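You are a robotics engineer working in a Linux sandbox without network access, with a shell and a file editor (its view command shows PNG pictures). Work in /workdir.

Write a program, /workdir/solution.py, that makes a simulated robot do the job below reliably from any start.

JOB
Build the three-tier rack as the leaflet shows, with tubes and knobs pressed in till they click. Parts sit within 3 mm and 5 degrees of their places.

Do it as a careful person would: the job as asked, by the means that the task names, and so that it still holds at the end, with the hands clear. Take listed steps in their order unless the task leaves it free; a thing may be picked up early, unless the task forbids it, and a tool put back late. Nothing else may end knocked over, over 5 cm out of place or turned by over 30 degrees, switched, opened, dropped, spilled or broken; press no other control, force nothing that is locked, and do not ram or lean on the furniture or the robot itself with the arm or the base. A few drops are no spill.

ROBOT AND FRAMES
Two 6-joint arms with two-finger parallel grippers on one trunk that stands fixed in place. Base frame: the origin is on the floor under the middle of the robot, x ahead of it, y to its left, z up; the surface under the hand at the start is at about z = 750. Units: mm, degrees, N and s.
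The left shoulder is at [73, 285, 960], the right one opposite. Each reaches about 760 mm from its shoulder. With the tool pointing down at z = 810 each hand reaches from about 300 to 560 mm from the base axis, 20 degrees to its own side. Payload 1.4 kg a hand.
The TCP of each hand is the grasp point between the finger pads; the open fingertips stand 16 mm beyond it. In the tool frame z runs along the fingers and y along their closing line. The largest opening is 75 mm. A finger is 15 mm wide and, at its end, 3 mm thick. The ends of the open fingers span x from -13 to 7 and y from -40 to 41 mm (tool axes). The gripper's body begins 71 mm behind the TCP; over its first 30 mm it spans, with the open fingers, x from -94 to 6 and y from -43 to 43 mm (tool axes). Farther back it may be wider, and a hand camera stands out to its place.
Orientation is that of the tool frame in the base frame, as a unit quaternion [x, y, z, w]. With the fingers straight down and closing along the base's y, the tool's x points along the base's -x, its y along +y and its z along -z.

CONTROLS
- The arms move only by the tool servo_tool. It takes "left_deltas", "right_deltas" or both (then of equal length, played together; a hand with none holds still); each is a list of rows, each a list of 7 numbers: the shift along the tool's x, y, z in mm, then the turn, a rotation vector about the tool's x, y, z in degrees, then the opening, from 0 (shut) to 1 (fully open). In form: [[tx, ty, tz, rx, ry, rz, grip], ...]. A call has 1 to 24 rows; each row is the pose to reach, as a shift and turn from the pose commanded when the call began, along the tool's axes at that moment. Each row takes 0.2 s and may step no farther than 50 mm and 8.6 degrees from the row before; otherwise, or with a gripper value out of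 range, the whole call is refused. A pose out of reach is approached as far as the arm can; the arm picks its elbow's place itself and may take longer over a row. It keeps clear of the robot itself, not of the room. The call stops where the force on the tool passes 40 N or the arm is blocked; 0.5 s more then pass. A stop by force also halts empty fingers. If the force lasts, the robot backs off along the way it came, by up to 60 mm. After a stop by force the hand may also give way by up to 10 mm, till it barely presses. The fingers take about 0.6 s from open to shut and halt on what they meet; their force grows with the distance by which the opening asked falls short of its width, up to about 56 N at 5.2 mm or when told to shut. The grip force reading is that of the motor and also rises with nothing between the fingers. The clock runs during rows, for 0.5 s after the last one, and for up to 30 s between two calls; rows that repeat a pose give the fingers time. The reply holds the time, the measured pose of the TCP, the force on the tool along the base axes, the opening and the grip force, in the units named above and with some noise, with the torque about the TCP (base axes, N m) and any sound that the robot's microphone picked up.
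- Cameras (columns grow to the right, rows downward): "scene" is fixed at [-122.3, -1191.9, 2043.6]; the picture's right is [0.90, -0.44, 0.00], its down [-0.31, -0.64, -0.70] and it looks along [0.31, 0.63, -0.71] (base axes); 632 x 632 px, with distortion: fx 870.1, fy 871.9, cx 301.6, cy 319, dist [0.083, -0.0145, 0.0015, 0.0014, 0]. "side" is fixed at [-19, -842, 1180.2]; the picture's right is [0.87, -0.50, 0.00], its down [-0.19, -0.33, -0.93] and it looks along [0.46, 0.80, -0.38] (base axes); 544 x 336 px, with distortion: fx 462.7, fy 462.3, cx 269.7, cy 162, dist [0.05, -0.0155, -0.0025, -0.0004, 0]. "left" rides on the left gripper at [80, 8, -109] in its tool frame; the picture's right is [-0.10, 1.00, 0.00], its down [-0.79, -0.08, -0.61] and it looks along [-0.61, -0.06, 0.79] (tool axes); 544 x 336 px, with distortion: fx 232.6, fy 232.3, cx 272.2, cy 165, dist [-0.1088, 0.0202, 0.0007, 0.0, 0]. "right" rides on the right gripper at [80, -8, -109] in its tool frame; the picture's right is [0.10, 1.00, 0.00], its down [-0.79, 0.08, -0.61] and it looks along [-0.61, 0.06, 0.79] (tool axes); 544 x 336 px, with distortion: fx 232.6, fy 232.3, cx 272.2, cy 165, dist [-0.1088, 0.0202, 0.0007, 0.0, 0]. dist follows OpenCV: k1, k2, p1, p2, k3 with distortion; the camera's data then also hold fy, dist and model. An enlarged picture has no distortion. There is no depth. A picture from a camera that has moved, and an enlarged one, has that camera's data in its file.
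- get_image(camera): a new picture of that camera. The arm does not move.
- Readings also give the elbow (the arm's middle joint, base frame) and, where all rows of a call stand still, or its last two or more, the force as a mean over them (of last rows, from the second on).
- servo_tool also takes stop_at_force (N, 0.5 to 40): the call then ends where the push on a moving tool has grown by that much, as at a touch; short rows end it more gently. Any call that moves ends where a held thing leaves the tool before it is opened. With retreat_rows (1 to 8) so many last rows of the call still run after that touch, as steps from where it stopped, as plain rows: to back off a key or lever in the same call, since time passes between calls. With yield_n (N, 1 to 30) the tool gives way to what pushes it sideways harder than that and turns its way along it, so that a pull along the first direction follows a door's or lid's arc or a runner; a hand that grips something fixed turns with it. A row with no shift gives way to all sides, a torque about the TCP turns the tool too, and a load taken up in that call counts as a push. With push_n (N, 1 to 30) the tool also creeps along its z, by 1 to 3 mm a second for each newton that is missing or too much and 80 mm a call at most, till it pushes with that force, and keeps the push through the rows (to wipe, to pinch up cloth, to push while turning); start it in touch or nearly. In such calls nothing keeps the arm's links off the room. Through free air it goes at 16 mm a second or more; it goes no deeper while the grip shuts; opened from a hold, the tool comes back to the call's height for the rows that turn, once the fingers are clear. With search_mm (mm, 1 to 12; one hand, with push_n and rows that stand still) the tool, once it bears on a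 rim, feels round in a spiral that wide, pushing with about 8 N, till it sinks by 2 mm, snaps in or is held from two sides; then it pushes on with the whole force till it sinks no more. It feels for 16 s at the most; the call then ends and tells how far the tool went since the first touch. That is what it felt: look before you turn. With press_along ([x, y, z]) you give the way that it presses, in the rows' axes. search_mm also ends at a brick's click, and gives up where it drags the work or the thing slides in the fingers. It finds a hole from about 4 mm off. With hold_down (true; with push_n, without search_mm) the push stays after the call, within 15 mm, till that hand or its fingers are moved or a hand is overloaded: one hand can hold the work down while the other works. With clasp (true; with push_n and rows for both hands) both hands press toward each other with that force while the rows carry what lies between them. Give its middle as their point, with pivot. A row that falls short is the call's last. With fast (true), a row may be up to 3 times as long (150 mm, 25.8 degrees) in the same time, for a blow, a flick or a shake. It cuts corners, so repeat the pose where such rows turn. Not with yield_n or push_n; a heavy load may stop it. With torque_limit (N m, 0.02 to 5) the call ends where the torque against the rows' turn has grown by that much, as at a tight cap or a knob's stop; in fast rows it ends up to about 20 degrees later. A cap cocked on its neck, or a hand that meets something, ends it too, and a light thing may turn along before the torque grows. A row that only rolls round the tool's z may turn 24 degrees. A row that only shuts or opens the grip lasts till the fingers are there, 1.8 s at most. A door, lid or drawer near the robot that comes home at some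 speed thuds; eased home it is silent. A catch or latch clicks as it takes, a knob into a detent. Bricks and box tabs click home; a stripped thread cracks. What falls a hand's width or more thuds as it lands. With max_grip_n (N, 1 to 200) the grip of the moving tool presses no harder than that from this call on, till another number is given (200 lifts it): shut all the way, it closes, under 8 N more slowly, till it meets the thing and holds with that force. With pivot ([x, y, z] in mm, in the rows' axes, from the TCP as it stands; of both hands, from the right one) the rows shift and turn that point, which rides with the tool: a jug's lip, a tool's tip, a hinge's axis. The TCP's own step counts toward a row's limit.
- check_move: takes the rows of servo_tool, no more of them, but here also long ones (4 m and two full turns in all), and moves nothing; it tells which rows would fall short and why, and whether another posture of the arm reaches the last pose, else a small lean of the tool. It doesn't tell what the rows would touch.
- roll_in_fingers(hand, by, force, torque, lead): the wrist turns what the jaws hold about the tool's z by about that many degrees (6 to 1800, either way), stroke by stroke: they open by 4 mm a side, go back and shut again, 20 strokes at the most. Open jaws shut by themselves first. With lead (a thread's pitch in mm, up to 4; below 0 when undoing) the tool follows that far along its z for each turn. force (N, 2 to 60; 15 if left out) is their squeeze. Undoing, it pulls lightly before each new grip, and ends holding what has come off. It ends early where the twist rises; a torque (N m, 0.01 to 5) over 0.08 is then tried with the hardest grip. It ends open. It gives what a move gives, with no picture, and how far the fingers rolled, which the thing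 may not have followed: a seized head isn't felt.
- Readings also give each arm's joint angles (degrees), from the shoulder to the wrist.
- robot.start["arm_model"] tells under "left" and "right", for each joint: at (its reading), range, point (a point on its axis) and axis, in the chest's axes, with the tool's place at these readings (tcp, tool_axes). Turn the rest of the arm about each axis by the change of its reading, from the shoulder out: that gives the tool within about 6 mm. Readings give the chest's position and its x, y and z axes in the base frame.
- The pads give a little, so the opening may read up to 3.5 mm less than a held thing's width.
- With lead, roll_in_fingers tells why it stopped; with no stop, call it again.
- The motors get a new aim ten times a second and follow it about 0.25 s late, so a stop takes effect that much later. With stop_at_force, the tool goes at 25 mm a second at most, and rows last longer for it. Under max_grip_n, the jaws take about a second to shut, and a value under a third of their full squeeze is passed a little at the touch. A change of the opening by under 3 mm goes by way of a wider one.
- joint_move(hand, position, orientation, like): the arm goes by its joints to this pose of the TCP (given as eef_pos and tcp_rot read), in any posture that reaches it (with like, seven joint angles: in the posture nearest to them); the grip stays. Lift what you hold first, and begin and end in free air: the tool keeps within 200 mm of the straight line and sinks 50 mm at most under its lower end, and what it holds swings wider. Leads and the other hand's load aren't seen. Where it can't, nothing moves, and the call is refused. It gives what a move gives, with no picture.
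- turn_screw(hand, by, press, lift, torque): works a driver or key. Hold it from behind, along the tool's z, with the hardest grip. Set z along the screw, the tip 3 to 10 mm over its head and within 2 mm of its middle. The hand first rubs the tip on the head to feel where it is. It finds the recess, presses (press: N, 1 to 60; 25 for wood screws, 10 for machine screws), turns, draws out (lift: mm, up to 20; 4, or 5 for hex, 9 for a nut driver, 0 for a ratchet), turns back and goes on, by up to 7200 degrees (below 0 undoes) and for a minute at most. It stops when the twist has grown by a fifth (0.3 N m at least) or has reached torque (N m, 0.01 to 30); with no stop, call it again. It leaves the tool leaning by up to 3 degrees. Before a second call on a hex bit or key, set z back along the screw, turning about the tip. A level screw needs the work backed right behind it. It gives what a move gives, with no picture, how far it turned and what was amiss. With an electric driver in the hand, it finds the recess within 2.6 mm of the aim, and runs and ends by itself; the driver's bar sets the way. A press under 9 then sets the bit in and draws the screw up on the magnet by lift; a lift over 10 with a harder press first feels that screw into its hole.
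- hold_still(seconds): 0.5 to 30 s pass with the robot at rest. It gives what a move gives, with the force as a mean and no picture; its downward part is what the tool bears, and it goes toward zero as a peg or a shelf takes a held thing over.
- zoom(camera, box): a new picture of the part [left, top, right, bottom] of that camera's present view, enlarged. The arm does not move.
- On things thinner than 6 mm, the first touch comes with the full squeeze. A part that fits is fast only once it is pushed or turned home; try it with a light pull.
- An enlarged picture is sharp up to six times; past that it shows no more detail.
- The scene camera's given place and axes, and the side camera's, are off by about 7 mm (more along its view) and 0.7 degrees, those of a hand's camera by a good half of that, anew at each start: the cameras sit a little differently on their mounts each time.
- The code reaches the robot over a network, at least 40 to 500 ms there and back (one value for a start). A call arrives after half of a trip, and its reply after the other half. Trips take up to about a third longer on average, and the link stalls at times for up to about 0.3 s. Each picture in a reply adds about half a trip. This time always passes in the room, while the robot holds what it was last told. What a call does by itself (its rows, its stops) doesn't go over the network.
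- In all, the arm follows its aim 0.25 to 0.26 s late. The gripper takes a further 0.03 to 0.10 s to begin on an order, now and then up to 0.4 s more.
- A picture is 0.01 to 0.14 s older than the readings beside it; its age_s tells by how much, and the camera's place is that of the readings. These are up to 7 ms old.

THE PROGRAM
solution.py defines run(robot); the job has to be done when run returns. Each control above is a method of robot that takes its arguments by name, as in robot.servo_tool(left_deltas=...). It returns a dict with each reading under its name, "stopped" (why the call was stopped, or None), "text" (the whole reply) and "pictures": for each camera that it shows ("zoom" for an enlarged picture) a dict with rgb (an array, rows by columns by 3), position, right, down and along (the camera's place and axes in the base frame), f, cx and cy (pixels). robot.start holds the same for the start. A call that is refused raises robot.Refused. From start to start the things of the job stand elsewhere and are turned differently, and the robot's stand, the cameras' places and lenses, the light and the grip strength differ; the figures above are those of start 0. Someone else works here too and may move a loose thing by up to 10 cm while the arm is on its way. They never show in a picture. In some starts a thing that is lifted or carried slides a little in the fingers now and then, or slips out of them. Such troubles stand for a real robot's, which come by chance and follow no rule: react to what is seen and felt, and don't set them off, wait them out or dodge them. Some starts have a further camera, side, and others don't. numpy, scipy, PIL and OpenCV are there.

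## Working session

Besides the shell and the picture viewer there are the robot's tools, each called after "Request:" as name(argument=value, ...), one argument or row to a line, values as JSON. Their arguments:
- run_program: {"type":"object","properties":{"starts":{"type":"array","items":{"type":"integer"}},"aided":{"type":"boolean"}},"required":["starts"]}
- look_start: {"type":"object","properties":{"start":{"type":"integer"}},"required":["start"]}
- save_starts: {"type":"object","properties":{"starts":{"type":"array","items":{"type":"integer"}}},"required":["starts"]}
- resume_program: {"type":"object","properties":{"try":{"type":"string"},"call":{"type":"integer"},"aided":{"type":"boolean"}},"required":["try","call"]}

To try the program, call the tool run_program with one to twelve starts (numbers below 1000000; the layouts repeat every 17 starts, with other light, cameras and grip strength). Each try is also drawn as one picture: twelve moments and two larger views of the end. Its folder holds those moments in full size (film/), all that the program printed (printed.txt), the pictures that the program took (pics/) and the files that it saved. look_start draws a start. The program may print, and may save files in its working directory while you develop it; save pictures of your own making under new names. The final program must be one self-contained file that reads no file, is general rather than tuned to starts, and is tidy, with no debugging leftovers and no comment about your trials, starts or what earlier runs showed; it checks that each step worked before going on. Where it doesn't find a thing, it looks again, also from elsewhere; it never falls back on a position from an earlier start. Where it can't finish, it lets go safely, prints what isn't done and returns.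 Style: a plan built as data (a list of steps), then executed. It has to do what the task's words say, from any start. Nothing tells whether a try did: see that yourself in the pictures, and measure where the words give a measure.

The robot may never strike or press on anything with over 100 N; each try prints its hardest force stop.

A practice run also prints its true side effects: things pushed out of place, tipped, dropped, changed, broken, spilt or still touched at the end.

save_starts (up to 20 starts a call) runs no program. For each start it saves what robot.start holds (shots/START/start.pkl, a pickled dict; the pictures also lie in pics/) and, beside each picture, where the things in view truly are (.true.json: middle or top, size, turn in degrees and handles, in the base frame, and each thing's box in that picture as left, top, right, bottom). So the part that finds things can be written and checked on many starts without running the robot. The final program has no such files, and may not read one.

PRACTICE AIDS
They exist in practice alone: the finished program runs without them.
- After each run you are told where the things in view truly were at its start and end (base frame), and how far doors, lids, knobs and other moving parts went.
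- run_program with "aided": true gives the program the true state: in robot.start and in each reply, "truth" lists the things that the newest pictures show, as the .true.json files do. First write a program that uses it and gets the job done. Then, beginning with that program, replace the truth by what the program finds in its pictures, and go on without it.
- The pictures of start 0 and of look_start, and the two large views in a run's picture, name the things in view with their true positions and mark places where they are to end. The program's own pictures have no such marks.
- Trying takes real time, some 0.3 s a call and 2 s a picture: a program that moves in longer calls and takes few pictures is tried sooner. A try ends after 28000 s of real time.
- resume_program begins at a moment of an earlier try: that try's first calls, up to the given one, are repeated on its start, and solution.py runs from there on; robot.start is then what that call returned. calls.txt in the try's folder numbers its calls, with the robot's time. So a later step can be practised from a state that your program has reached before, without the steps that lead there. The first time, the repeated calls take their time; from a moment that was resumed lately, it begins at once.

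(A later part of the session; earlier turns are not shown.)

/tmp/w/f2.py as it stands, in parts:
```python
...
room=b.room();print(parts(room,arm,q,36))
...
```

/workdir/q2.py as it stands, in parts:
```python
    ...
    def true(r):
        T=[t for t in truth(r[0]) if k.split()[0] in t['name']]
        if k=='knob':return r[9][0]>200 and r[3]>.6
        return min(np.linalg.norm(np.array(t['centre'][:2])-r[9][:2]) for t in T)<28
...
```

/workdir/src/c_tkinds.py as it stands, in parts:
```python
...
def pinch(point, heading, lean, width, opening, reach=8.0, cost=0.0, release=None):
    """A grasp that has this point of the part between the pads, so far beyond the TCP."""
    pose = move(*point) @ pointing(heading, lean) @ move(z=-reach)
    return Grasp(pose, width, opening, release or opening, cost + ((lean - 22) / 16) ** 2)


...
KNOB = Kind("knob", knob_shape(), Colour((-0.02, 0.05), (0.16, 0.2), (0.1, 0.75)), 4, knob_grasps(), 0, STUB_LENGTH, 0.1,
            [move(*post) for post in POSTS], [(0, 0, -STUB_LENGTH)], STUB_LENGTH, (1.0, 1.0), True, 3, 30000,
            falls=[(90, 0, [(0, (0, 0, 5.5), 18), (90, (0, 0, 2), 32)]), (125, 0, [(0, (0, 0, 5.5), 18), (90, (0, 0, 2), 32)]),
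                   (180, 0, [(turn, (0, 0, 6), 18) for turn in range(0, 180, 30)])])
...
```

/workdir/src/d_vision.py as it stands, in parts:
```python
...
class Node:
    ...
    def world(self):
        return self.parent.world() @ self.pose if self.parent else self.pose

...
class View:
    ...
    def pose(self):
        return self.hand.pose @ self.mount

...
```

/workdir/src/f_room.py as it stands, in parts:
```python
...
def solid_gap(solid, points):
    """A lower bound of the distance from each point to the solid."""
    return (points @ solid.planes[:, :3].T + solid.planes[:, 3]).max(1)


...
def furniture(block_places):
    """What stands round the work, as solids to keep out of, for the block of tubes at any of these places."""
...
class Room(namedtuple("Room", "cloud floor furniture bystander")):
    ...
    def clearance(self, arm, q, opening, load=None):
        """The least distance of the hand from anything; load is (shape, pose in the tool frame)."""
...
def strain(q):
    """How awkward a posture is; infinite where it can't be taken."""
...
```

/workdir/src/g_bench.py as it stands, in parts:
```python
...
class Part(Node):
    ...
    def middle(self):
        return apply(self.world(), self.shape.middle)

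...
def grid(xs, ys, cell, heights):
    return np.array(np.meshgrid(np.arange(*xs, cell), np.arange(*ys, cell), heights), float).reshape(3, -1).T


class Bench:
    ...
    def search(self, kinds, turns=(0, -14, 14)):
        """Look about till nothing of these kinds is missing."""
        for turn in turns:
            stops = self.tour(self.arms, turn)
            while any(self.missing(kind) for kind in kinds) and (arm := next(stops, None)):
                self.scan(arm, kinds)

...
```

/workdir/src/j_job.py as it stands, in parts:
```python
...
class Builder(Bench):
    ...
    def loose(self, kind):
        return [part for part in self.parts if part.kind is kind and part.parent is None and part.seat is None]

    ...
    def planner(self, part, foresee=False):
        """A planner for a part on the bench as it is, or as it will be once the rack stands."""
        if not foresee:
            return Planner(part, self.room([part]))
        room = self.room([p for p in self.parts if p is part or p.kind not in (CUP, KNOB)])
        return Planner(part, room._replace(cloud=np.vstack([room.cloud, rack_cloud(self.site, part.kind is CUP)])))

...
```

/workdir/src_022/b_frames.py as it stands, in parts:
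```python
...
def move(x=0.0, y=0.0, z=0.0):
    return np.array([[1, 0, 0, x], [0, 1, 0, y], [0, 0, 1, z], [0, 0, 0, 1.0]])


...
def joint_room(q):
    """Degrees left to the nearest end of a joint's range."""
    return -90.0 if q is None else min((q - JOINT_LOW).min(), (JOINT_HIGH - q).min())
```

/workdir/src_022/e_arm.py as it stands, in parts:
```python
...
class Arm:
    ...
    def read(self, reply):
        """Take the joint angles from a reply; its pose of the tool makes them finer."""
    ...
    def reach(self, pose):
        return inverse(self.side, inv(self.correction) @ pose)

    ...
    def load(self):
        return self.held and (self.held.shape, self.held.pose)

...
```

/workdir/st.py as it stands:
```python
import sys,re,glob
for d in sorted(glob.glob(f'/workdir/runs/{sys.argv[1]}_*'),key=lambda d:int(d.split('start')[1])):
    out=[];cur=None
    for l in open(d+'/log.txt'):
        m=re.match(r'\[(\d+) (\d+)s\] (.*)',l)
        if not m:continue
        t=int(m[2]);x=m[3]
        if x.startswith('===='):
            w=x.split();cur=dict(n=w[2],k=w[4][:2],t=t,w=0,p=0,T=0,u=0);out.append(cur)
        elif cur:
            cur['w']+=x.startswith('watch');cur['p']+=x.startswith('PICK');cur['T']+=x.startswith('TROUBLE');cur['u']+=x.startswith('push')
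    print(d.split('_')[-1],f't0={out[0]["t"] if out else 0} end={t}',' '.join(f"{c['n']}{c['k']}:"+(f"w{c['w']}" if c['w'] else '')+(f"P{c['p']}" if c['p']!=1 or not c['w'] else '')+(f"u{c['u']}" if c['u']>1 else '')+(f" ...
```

```bash
cd /workdir; cat dry.py dryall.sh /tmp/w/g1.py /tmp/w/st.py /tmp/w/f2.py; cat ed.py m.py; ls runs | tail -15; df -h . | tail -1
```

```text
"""dry.py LAYOUT... : kinematic dry run of the plan (no vision) on true layouts with random knobs"""
import sys,os,json,time;os.makedirs('/tmp/w',exist_ok=True);os.chdir('/tmp/w');sys.path.insert(0,'/workdir')
import solution as S
from solution import *
import pickle
S._D.save=False;S._D.stop=99;S._save=lambda *a:None;S.draw_map=lambda *a:None
V=os.environ.get('V');LOG=[]
def L(*a):
    t=' '.join(map(str,a));LOG.append(t)
    if V and (V=='2' or not t.startswith(('travel','grip','watch','push','picked'))):print(t[:200],flush=True)
S.L=L
ref=pickle.load(open('/workdir/dryref.pkl','rb'))
def make(n,seed):
    st=pickle.load(open(f'/workdir/shots/{n}/start.pkl','rb'))
    class R:start=st;Refused=KeyError
    b=Builder(R);T=json.load(open(f'/workdir/shots/{n}/pics/000_scene.true.json'))['things']
    sh=np.mean([t['centre'] for t in T if 'tube' in t['name']],0)[:2]-[532.5,-350]
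    for t in T:
        k=[k for k in KINDS if k.name.split()[0] in t['name']];k=DIVIDER if 'divider' in t['name'] else k[0]
        z={TUBE:772,DIVIDER:758,CUP:750}.get(k,796);P=move(*t['centre'][:2],z)@rz(t['yaw'])
        if k is DIVIDER:P=move(*t['centre'][:2],z)@rz(90)
        if k is CUP:P=P@move(-4)
        b.parts.append(Part(k,P))
    rng=np.random.default_rng(seed*100+n);b.note_stands()
    while b.missing(KNOB):
        p=rng.uniform((300,-450),(690,-60))
        if p[0]>630 and p[1]>-280:continue
        p+=sh
        if norm(b.room().cloud[:,:2]-p).min()>24:b.parts.append(Part(KNOB,move(*p,768)))
    b.space=cv2.warpAffine(ref,np.float32([[1,0,sh[0]/5],[0,1,sh[1]/5]]),ref.shape[::-1])
    b.floor=TABLE+55;b.block=np.r_[sh+[532.5,-350],772];b.furniture=furniture([sh+[532.5,-350]])
    for a in b.arms:a.calibrated=True;a.note(posture(a.side,*PARKED));a.aim=a.q;a.command=a.q
    return b
ROWS=[0]
def send(s,cs):
    cs=list(cs);ROWS[0]+=len(cs)+3;s.command=cs[-1]
    s.opening=s.grip if s.grip>0 else s.grasp.width-1
    if not getattr(s,'pushing',0):s.note(cs[-1])
Arm.send=send;Arm.command_for=lambda s,q:q
def push(s,f,p):s.heard=True
Arm.push=push
Bench.view=lambda s,a,p=None:ROWS.__setitem__(0,ROWS[0]+2)
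def nosearch(*a,**k):raise SystemExit('SEARCH '+[l for l in LOG if l.startswith('TROUBLE')][-1]+f' {sys.argv[1]} step {S._D.n}')
Bench.search=nosearch
Bench.fit=lambda s,*a,**k:True
ov=S.viewpoint;NOVIEW=[]
def vp(*a):
    r=ov(*a)
    if r is None:NOVIEW.append(S._D.n)
    return r
S.viewpoint=vp
if __name__=='__main__':
  for n in map(int,sys.argv[1:]):
    LOG.clear();NOVIEW.clear();ROWS[0]=0;t=time.time();b=make(n,int(os.environ.get('SEED',0)));S._D.n=-1;res='ok'
    try:
        b.site=choose_site(b,b.loose(GREEN)[0])
        for step in PLAN:b.perform(step)
        b.finish()
    except Trouble as e:res='FAIL'
    costs=[(l.split()[1][:2]+l.split(' cost ')[0].split()[-1][0].upper()+l.split(' cost ')[1].split()[0]+('*' if 'TABLE' in l else '')) for l in LOG if l.startswith('PICK')]
    print(n,res,'step',S._D.n,f'{time.time()-t:.0f}s sim {ROWS[0]*.2:.0f}s site',b.site[:2,3],f'{bearing(b.site[:3,0]):.0f}','noview',NOVIEW,' '.join(costs),set(l[8:] for l in LOG if l.startswith('TROUBLE')),flush=True)
#!/bin/bash
cd /workdir; for n in ${@:-0 1 2 3 4 5 6 7 8 9 10 11 12 13 14 15 16}; do echo $n; done | xargs -P2 -I{} sh -c 'timeout 250 python3 dry.py {} 2>&1 | grep -v "^Starting" | tail -3 || echo {} timeout' | sed -u 's/ diR[0-9.]* tuR[0-9.]* tuR[0-9.]* tuR[0-9.]* tuR[0-9.]*//g'
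from st import *
exec(open('f2.py').read().split('b=load')[0].split('\n',1)[1])
b=load('023_start46',726);k=b.loose(KNOB)[0];pl=b.planner(k);print(k.middle(),b.block)
R=[]
for arm in b.arms:
    for g in KNOB.grasps:
        T=k.world()@g.pose;q=arm.reach(T)
        if strain(q)<math.inf:
            gs=[parts(pl.room,arm,arm.reach(move(z=z)@T),g.opening) for z in (0,22,65) if arm.reach(move(z=z)@T) is not None]
            m=min((v,kk) for d in gs for kk,v in d.items());R.append((m,arm.name,g.opening,S._tool(T),round(strain(q),1)))
for r in sorted(R,reverse=True)[:6]:print(r)
b=load('023_start43',871);k=b.loose(KNOB)[0];pl=b.planner(k);print(k.middle(),b.block);arm=b.arms[1]
for lean in (44,48,52,56,60):
  for hd in (-20,0,20):
    T=k.world()@pinch((0,0,13.5),hd,lean,18,36).pose;q=arm.reach(T);q2=arm.reach(move(z=65)@T)
    print(lean,hd,round(joint_room(q)),round(joint_room(q2)),q is not None and min((v,kk) for kk,v in parts(pl.room,arm,q,36).items()),q is not None and round(pl.room.clearance(arm,q,36)))
import sys,os,glob;sys.path.insert(0,'/workdir');os.chdir('/tmp/w')
import solution as S
from solution import *
S._D.save=False;S.L=lambda *a:None
def load(run,which=-1):
    fs=sorted(glob.glob(f'/workdir/runs/{run}/state_*.pkl'));f=fs[which] if which<=0 else [x for x in fs if int(x[-8:-4])>=which][0]
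    class R:Refused=KeyError
    n,calls,b=load_state(f,R);return b
def why(pl,arm,T,o):
    q=arm.reach(T)
    if strain(q)==math.inf:return None
    l,h=arm_spheres(arm.side,q)
    return f'str {strain(q):.1f} guard {guard_gap(arm.side,q-arm.bias,o):.0f} own {sphere_gap(np.vstack([l[-2:],h]),l[:3])+10:.0f} all {pl.room.clearance(arm,q,o):.0f}'
from st import *
def parts(room,arm,q,opening):
    tool=arm.pose_at(q);out={}
    for i,(solid,pose) in enumerate(gripper_solids(opening)):
        out[f's{i}']=solid_gap(solid,apply(inv(tool@pose),room.cloud)).min()
    links,hand=arm_spheres(arm.side,q)
    for i in range(5,9):out[f'l{i}']=sphere_gap(links[i:i+1],np.c_[room.cloud,np.zeros(len(room.cloud))])
    out['own']=sphere_gap(np.vstack([links[-2:], hand]), links[:3]) + 10
    out['guard']=guard_gap(arm.side,q-arm.bias,opening)
    return {k:round(float(v)) for k,v in out.items()}
b=load('022_start25',777);arm=b.arms[1]
q=np.array([34.8,11,132.9,3,107.8,26.2])+arm.bias
room=b.room();print(parts(room,arm,q,36))
T=move(345,-140.2,791.4)@pointing(0,31)
for z in (65,50,35,22,0):print(z,parts(room,arm,arm.reach(move(z=z)@T),36),arm.reach(move(z=z)@T))
def sub(path,a,b,count=1):
    path='/workdir/src/'+[f for f in __import__('os').listdir('/workdir/src') if f.startswith(path)][0]
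    s=open(path).read(); assert s.count(a)>=1,(path,a); assert count!=1 or s.count(a)==1,('many',path,a); open(path,'w').write(s.replace(a,b,count))
def between(path,a,b,new):
    """replace from the start of a up to (not including) b"""
    path='/workdir/src/'+[f for f in __import__('os').listdir('/workdir/src') if f.startswith(path)][0]
    s=open(path).read(); i=s.index(a); j=s.index(b,i+1) if b else len(s); open(path,'w').write(s[:i]+new+s[j:])
import cv2,numpy as np,sys
run,ns=sys.argv[1],list(map(int,sys.argv[2:]));ims=[]
for n in ns:
    full=cv2.imread(f'/workdir/runs/{run}/f{n:03d}.jpg')
    for k in range(full.shape[1]//544):
        im=full[:,544*k:544*k+544].copy();cv2.putText(im,str(n),(5,25),0,.8,(0,255,255),2);ims.append(cv2.resize(im,(400,247)) if len(ns)>4 else im)
cols=3 if len(ns)>4 else 2
while len(ims)%cols:ims.append(ims[0]*0)
cv2.imwrite('/tmp/w/a.png',np.vstack([np.hstack(ims[i:i+cols]) for i in range(0,len(ims),cols)]))
021_start23
021_start24
021_start25
022_start18
022_start19
022_start21
022_start23
022_start25
022_start28
023_start40
023_start43
023_start44
023_start46
023_start47
023_start48
/dev/vda        252G  8.5G   73G  11% /
```

```bash
cd /workdir; ls shots | head -30 | tr '\n' ' '; ls runs/023_start43 | grep -v '^f[0-9]' | grep -v state | tr '\n' ' '; grep -h "^\[.*part " runs/023_start43/log.txt | cut -c1-110; python3 - <<'E'
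import json
T=json.load(open('/workdir/shots/9/pics/000_scene.true.json'))
print([ (t['name'],t.get('centre')) for t in T['things']])
E
```

```text
0 1 10 11 12 13 14 15 16 2 3 4 5 6 7 8 9 calls.txt film film.png log.txt map.png pics printed.txt rec.pkl solution.py [109 121s] part green tray [ 532.3   11.3  773. ] yaw 124.7 tilt 0.1 bottom 749.9
[109 121s] part cup [273.1 -11.4 768.1] yaw -173.7 tilt 1.3 bottom 743.4
[109 121s] part cup [ 371.     3.6  766.8] yaw -23.8 tilt 1.0 bottom 742.3
[109 121s] part divider [ 340.9 -231.5  781. ] yaw 89.9 tilt 0.8 bottom 757.5
[109 121s] part divider [ 340.9 -372.2  781.2] yaw 90.0 tilt 1.1 bottom 757.6
[109 121s] part divider [ 340.8 -302.1  781.5] yaw 89.9 tilt 0.8 bottom 758.2
[109 121s] part tube [ 498.7 -273.7  809.9] yaw -0.0 tilt 0.5 bottom 759.8
[109 121s] part tube [ 500.5 -217.6  807.7] yaw -0.1 tilt 0.7 bottom 757.6
[109 121s] part knob [ 572.7 -131.3  761.8] yaw -0.0 tilt 0.6 bottom 746.3
[109 121s] part knob [313.1 -81.4 766.1] yaw 0.1 tilt 0.8 bottom 750.5
[109 121s] part knob [ 374.3 -413.2  774.9] yaw -0.2 tilt 1.5 bottom 759.3
[109 121s] part tube [ 560.8 -219.1  808.5] yaw -0.0 tilt 0.6 bottom 758.5
[109 121s] part tube [ 559.8 -275.2  809.6] yaw -0.0 tilt 0.5 bottom 759.5
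[109 121s] part tube [ 504.1 -329.9  810.1] yaw -0.1 tilt 0.5 bottom 760.1
[109 121s] part tube [ 559.2 -330.4  809.4] yaw -0.1 tilt 0.5 bottom 759.4
[109 121s] part tube [ 504.1 -386.2  809.6] yaw -0.1 tilt 0.6 bottom 759.5
[109 121s] part tube [ 559.1 -386.6  809.6] yaw -0.3 tilt 0.6 bottom 759.5
[109 121s] part knob [ 731.6 -267.1  763.5] yaw -0.1 tilt 0.7 bottom 748.0
[109 121s] part pink tray [ 538.1  266.2  773.5] yaw 89.7 tilt 0.6 bottom 753.5
[109 121s] part cream tray [ 335.8  334.4  777.7] yaw 23.3 tilt 0.6 bottom 757.7
[('green bottom tray', [533.0, 10.0, 773.0]), ('pink middle tray', [540.0, 265.0, 777.0]), ('cream top tray', [338.0, 331.0, 777.0]), ('hanging cup', [374.0, 2.0, 774.0]), ('hanging cup', [277.0, -13.0, 774.0]), ('tray divider', [345.0, -230.0, 781.0]), ('tray divider', [345.0, -300.0, 781.0]), ('tray divider', [345.0, -370.0, 781.0]), ('rack tube', [560.0, -216.0, 808.0]), ('rack tube', [560.0, -272.0, 808.0]), ('rack tube', [560.0, -328.0, 808.0]), ('rack tube', [560.0, -384.0, 808.0]), ('rack tube', [505.0, -216.0, 808.0]), ('rack tube', [505.0, -272.0, 808.0]), ('rack tube', [505.0, -328.0, 808.0]), ('rack tube', [505.0, -384.0, 808.0])]
```

View /workdir/runs/023_start43/map.png

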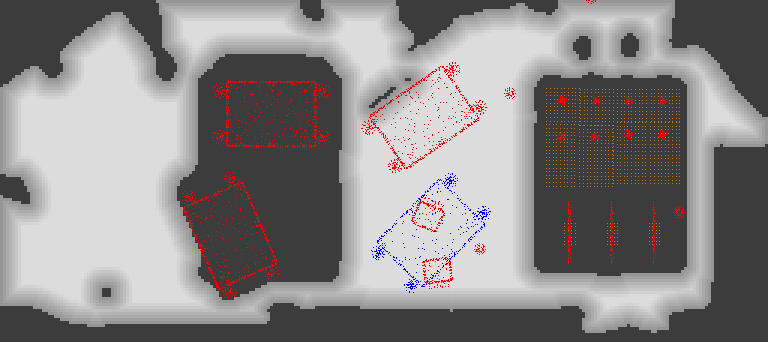

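View /workdir/shots/9/pics/000_scene.png

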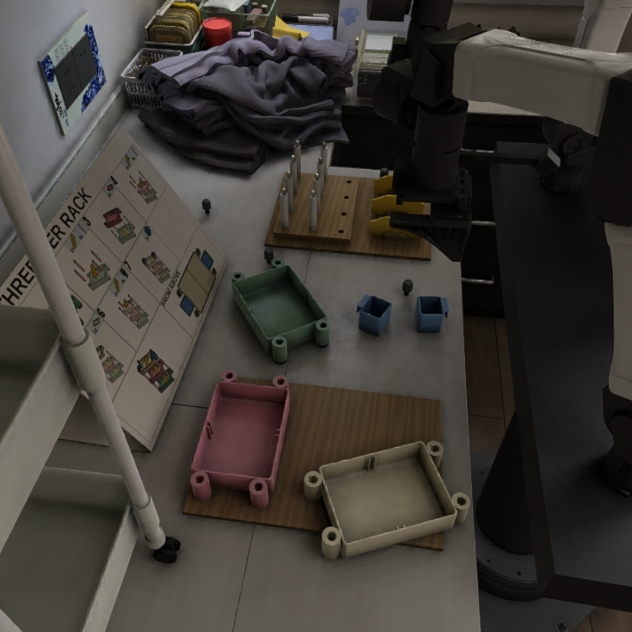

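```bash
cd /tmp/w; python3 g1.py 2>&1 | cut -c1-170; grep -h "^\[.*part knob" /workdir/runs/023_start46/log.txt | cut -c1-110; grep -c . /workdir/runs/023_start46/log.txt
```

```text
[427.5 -37.3 768.1] [ 480.9 -153.3  769.8]
((1, 's2'), 'right', 36, '[422.3 -39.4 784.9] hd 19 lean 44', np.float64(0.1))
((1, 's2'), 'right', 28, '[427.1 -40.4 786.6] hd 80 lean 22', np.float64(0.5))
((1, 's2'), 'right', 28, '[426.9 -41.  786.3] hd 80 lean 27', np.float64(0.6))
((1, 's2'), 'right', 28, '[426.8 -41.6 785.9] hd 80 lean 32', np.float64(0.7))
((1, 's2'), 'right', 28, '[426.7 -42.3 785.4] hd 80 lean 38', np.float64(0.9))
((1, 's2'), 'right', 28, '[426.6 -43.  784.8] hd 80 lean 45', np.float64(1.1))
[ 731.6 -267.1  763.5] [ 531.5 -302.8  772.6]
44 -20 -90 -90 False False
44 0 -90 -90 False False
44 20 -90 -90 False False
48 -20 -90 -90 False False
48 0 2 -7 (5, 's7') 5
48 20 -13 -90 (5, 's7') 5
52 -20 3 -3 (-5, 's7') -5
52 0 16 13 (-6, 's7') -6
52 20 10 6 (-6, 's7') -6
56 -20 15 13 (-13, 's7') -13
56 0 25 23 (-12, 's7') -12
56 20 20 18 (-13, 's7') -13
60 -20 23 22 (-11, 's6') -16
60 0 31 31 (-10, 's6') -16
60 20 27 26 (-10, 's6') -16
[89 110s] part knob [427.5 -37.3 768.1] yaw -0.1 tilt 0.9 bottom 752.6
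[89 110s] part knob [577.6 -79.7 764.1] yaw -0.1 tilt 1.1 bottom 748.5
[89 110s] part knob [ 509.9   81.7  764.2] yaw -0.1 tilt 1.0 bottom 748.6
[89 110s] part knob [641.1 -77.3 764. ] yaw -0.2 tilt 1.0 bottom 748.4
929
```

View /workdir/runs/023_start46/map.png

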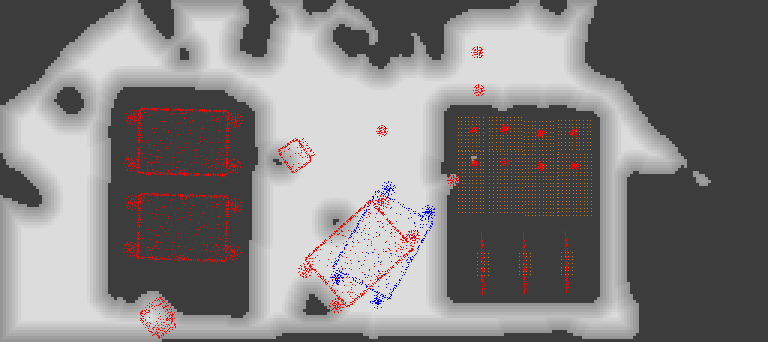

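View /workdir/shots/12/pics/000_scene.png

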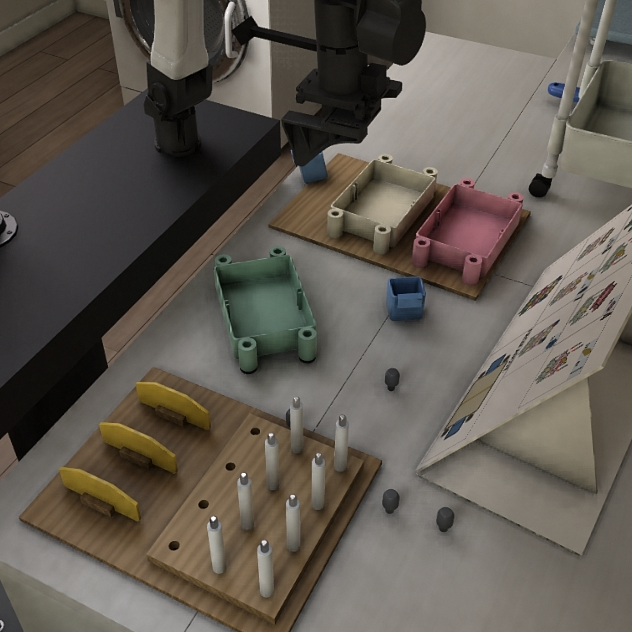

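```bash
cd /tmp/w; cat > h1.py <<'E'
import cv2,json,numpy as np
n=12
im=cv2.imread(f'/workdir/shots/{n}/pics/000_scene.png')
T=json.load(open(f'/workdir/shots/{n}/pics/000_scene.true.json'))['things']
tub=np.array([t['centre'] for t in T if 'tube' in t['name']]);c=tub.mean(0);print(c)
cam=json.load(open(f'/workdir/shots/{n}/pics/000_scene.json'));print({k:cam[k] for k in cam if k not in('rgb',)})
R=np.array([cam['right'],cam['down'],cam['along']]);p=np.array(cam['position'])
K=np.array([[cam['f'],0,cam['cx']],[0,cam.get('fy',cam['f']),cam['cy']],[0,0,1]])
xs,ys=np.meshgrid(np.arange(-160,100,1/3),np.arange(-150,150,1/3))
P=np.c_[xs.ravel()+c[0],ys.ravel()+c[1],np.full(xs.size,772.)]
u=cv2.projectPoints((P-p)@R.T,np.zeros(3),np.zeros(3),K,np.array(cam.get('dist',[0]*5),float))[0].reshape(*xs.shape,2).astype(np.float32)
o=cv2.remap(im,u,None,cv2.INTER_CUBIC);o=cv2.convertScaleAbs(o,alpha=1.6)
for t in tub:cv2.drawMarker(o,(int((t[0]-c[0]+160)*3),int((t[1]-c[1]+150)*3)),(0,0,255),0,12)
for y in (-84,-28,28,84):cv2.drawMarker(o,(int((-82.5+160)*3),int((y+150)*3)),(0,0,255),0,12)
cv2.rectangle(o,(int((-109.5+160)*3),int((-112+150)*3)),(int((47.5+160)*3),int((110+150)*3)),(0,255,0),1)
cv2.imwrite('a.png',o)
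E
python3 h1.py | cut -c1-400
```

```text
[ 482.5 -150.   808. ]
{'position': [736.5, -588.0, 1539.7], 'right': [0.8897, 0.4565, 0.0], 'down': [0.3107, -0.6056, -0.7326], 'along': [-0.3345, 0.6518, -0.6806], 'f': 839.8, 'cx': 301.6, 'cy': 319.0, 'fy': 841.5, 'dist': [0.083, -0.0145, 0.0015, 0.0014, 0], 'model': 'radial', 'age_s': 0.109}
```

View /tmp/w/a.png

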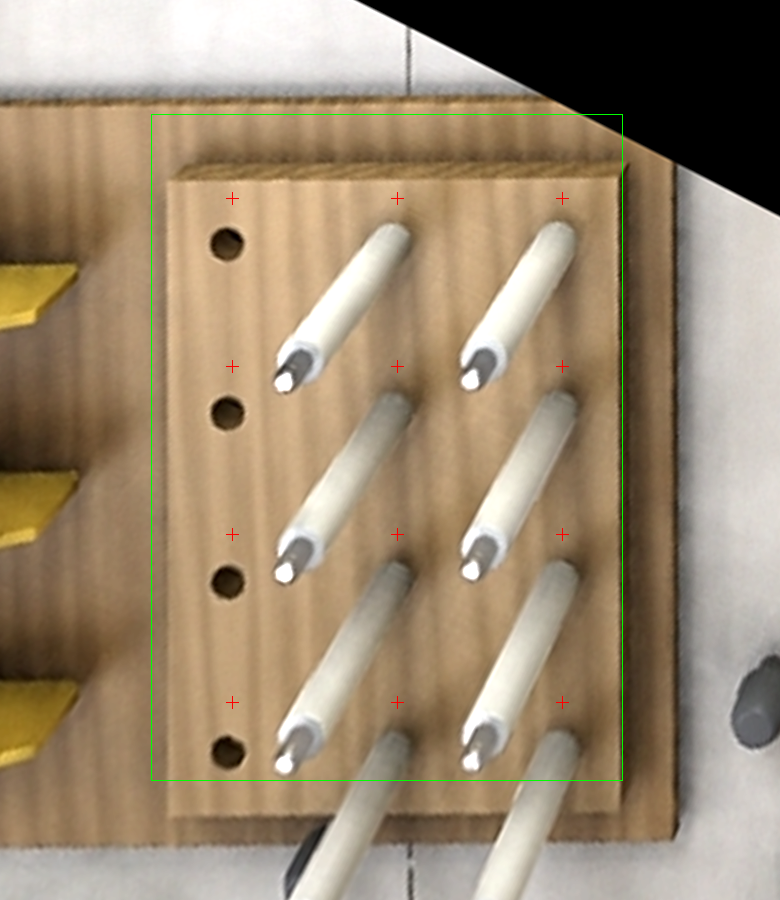

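```bash
cd /tmp/w; cat > h2.py <<'E'
from st import *
exec(open('f2.py').read().split('b=load')[0].split('\n',1)[1])
b=load('023_start43',871);k=b.loose(KNOB)[0];arm=b.arms[1]
c=np.array([532.5,-300,0]);b.fixtures=np.vstack([b.fixtures[b.fixtures[:,0]<400],c+grid((-102.5,48),(-105,106),5,772)])
k.pose[2,3]=764
pl=b.planner(k);print(k.middle(),b.block)
R=[]
for z in (13.5,16):
 for lean in range(44,70,2):
  for hd in range(-60,61,5):
    T=k.world()@pinch((0,0,z),hd,lean,18,30).pose;q=arm.reach(T);q2=arm.reach(move(z=65)@T)
    if min(joint_room(q),joint_room(q2))>3:R.append((round(pl.room.clearance(arm,q,30),1),z,lean,hd,round(joint_room(q)),round(joint_room(q2)),round(strain(q),1)))
for r in sorted(R,reverse=True)[:14]:print(r)
E
python3 h2.py | cut -c1-200
```

```text
[ 731.6 -267.1  766.5] [ 531.5 -302.8  772.6]
(np.float64(5.3), 16, 50, 10, 9, 3, np.float64(0.6))
(np.float64(5.3), 16, 50, 5, 10, 5, np.float64(0.4))
(np.float64(5.2), 16, 50, 0, 10, 5, np.float64(0.4))
(np.float64(2.9), 13.5, 50, 10, 9, 4, np.float64(0.6))
(np.float64(2.8), 13.5, 50, 5, 10, 5, np.float64(0.4))
(np.float64(2.8), 13.5, 50, 0, 10, 5, np.float64(0.4))
(np.float64(2.8), 13.5, 50, -5, 9, 3, np.float64(0.7))
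(np.float64(0.2), 16, 52, 20, 10, 5, np.float64(0.7))
(np.float64(0.1), 16, 52, 15, 13, 9, np.float64(0.2))
(np.float64(-0.1), 16, 52, 10, 15, 11, np.float64(0.0))
(np.float64(-0.2), 16, 52, 5, 16, 12, np.float64(0.0))
(np.float64(-0.2), 16, 52, 0, 16, 12, np.float64(0.0))
(np.float64(-0.3), 16, 52, -5, 15, 11, np.float64(0.1))
(np.float64(-0.4), 16, 52, -10, 13, 8, np.float64(0.3))
```

```bash
cd /tmp/w; cat > h3.py <<'E'
from st import *
import re,json,collections,pickle
seen=collections.defaultdict(list)
for d in sorted(glob.glob('/workdir/runs/0[12]*_start*')):
    if not os.path.exists(d+'/log.txt'):continue
    n=int(d.split('start')[1])%17
    ks=[[float(v) for v in m[0].split()]+[float(m[1])] for m in re.findall(r'part knob \[([^\]]*)\] yaw \S+ tilt (\S+)',open(d+'/log.txt').read())]
    if ks:seen[n].append((d.split('/')[-1],ks))
out={}
for n in range(17):
    T=json.load(open(f'/workdir/shots/{n}/pics/000_scene.true.json'))['things']
    c=np.mean([t['centre'] for t in T if 'tube' in t['name']],0)[:2];F=furniture([c])
    for name,ks in seen[n][-1:]:
        out[n]=ks
        print(n,name[:3],len(seen[n]),c.round(),' '.join(f'({k[0]:.0f},{k[1]:.0f},{k[2]:.0f}{"L" if k[3]>20 else ""})g{min(solid_gap(s,np.array([k[:3]]))[0] for s in F):.0f}' for k in ks))
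pickle.dump(out,open('/workdir/knobs.pkl','wb'))
E
python3 h3.py
```

```text
0 017 4 [ 532. -350.] (511,-174,763)g132 (414,-209,766)g220 (371,-312,774)g218 (650,-362,765)g117
1 022 6 [ 482. -150.] (606,-178,761)g132 (376,-270,775)g92 (288,-112,774)g218 (527,-11,765)g74
2 022 4 [ 524. -149.] (364,71,762)g256 (407,-147,771)g182 (356,-184,775)g153 (572,50,763)g70
3 017 2 [ 532. -350.] (631,-267,760)g24 (682,-274,764)g28 (544,-42,766)g105 (632,-319,764)g74
4 022 5 [ 532. -300.] (459,-151,765)g180 (326,-53,767)g299 (541,-156,764)g106 (514,-420,772)g60
5 017 5 [ 532. -250.] (330,-275,774)g188 (306,-110,768)g317 (483,-90,765)g158 (683,-198,765)g53
6 023 5 [ 532. -200.] (415,-155,772)g222 (471,-324,772)g56 (437,-82,772)g202 (726,56,773L)g-23
7 021 3 [ 532. -350.] (455,-171,764)g182 (360,-22,763)g267 (607,-282,765)g47 (523,-149,758L)g119
8 022 4 [ 476. -252.] (344,-291,772)g141 (312,-24,765)g261 (633,-272,762)g124 (349,-140,774)g231
9 023 2 [ 532. -300.] (573,-131,762)g77 (313,-81,766)g311 (374,-413,775)g143 (732,-267,764)g72
10 023 2 [ 532. -250.] (387,-357,771)g131 (338,-114,765)g288 (430,-118,768)g207 (613,-44,766)g42
11 022 2 [ 532. -300.] (390,-329,772)g151 (413,-165,766)g221 (612,48,766)g43 (648,-378,766)g102
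12 023 6 [ 482. -150.] (428,-37,768)g165 (578,-80,764)g35 (510,82,764)g89 (641,-77,764)g32
13 023 1 [ 532. -250.] (558,-102,762)g90 (415,66,761)g217 (422,-236,776)g194 (604,-375,767)g55
14 023 2 [ 482. -250.] (331,-98,765)g249 (346,-360,773)g122 (462,-37,764)g132 (287,-150,772)g280
15 018 1 [ 532. -250.] (630,-228,758)g83 (377,-274,770)g156 (570,-69,760)g79 (408,-112,768)g227
16 018 1 [ 532. -250.] (314,-126,773)g304 (690,-285,764)g140 (618,-139,765)g37 (343,-355,774)g174
```

```bash
cd /workdir; python3 - <<'E'
import glob,re
for d in sorted(glob.glob('runs/02[23]_start*')):
    L=open(d+'/log.txt').read().split('\n')
    for i,l in enumerate(L):
        if 'EXAMINED' in l:
            qs=[];j=i-1
            while ' fit' in L[j]:
                m=re.search(r's\S+ \w+ ([\d.]+)\[(.*?)\]',L[j]);qs.append((float(m[1]),m[2]));j-=1
            print(d[5:],l[:90],max(qs) if qs else None)
E
```

```text
023_start40 [130 163s] EXAMINED knob [ 718.4   56.4  787.6] axis -24 tilt 127 True (0.67, '0.88/68, 0.50/65')
023_start40 [841 1125s] EXAMINED knob [603.  -88.7 759.9] axis 15 tilt 104 True (0.77, '0.75/79, 0.69/79, 0.85/64, 0.84/77')
023_start43 [899 1208s] EXAMINED knob [ 677.2   36.4  766.8] axis -27 tilt 130 False (0.47, '0.63/68, 0.71/65, 0.33/76, 0.29/77')
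023_start43 [924 1248s] EXAMINED knob [ 677.8   37.4  765.8] axis -30 tilt 136 True (0.51, '0.68/68, 0.62/68, 0.38/77, 0.41/77')
023_start43 [950 1290s] EXAMINED knob [ 676.    36.5  766.1] axis -30 tilt 136 True (0.49, '0.61/68, 0.61/68, 0.38/77, 0.41/78')
023_start43 [978 1332s] EXAMINED knob [ 677.6   35.9  765.9] axis -30 tilt 136 True (0.49, '0.71/68, 0.58/68, 0.36/77, 0.38/77')
023_start43 [1060 1436s] EXAMINED knob [670.3 -69.  772.9] axis -31 tilt 119 False (0.43, '0.70/68, 0.47/65, 0.35/76, 0.28/78')
023_start46 [760 946s] EXAMINED knob [ 679.   111.9  770.6] axis 150 tilt 78 True (0.57, '0.52/63, 0.67/53')
023_start46 [794 991s] EXAMINED knob [ 673.2  115.3  775.2] axis 144 tilt 73 True (0.64, '0.56/55, 0.77/52')
023_start46 [832 1035s] EXAMINED knob [ 675.2  112.7  773.4] axis 145 tilt 81 True (0.56, '0.43/66, 0.78/54')
023_start46 [867 1079s] EXAMINED knob [ 669.2  125.9  780.2] axis -11 tilt 128 True (0.57, '0.91/68, 0.25/64')
023_start46 [884 1114s] EXAMINED knob [ 700.7  125.5  767. ] axis -23 tilt 130 True (0.51, '0.69/68, 0.35/68')
023_start46 [906 1149s] EXAMINED knob [ 701.7  131.5  765.3] axis -22 tilt 156 True (0.52, '0.68/63, 0.41/65')
```

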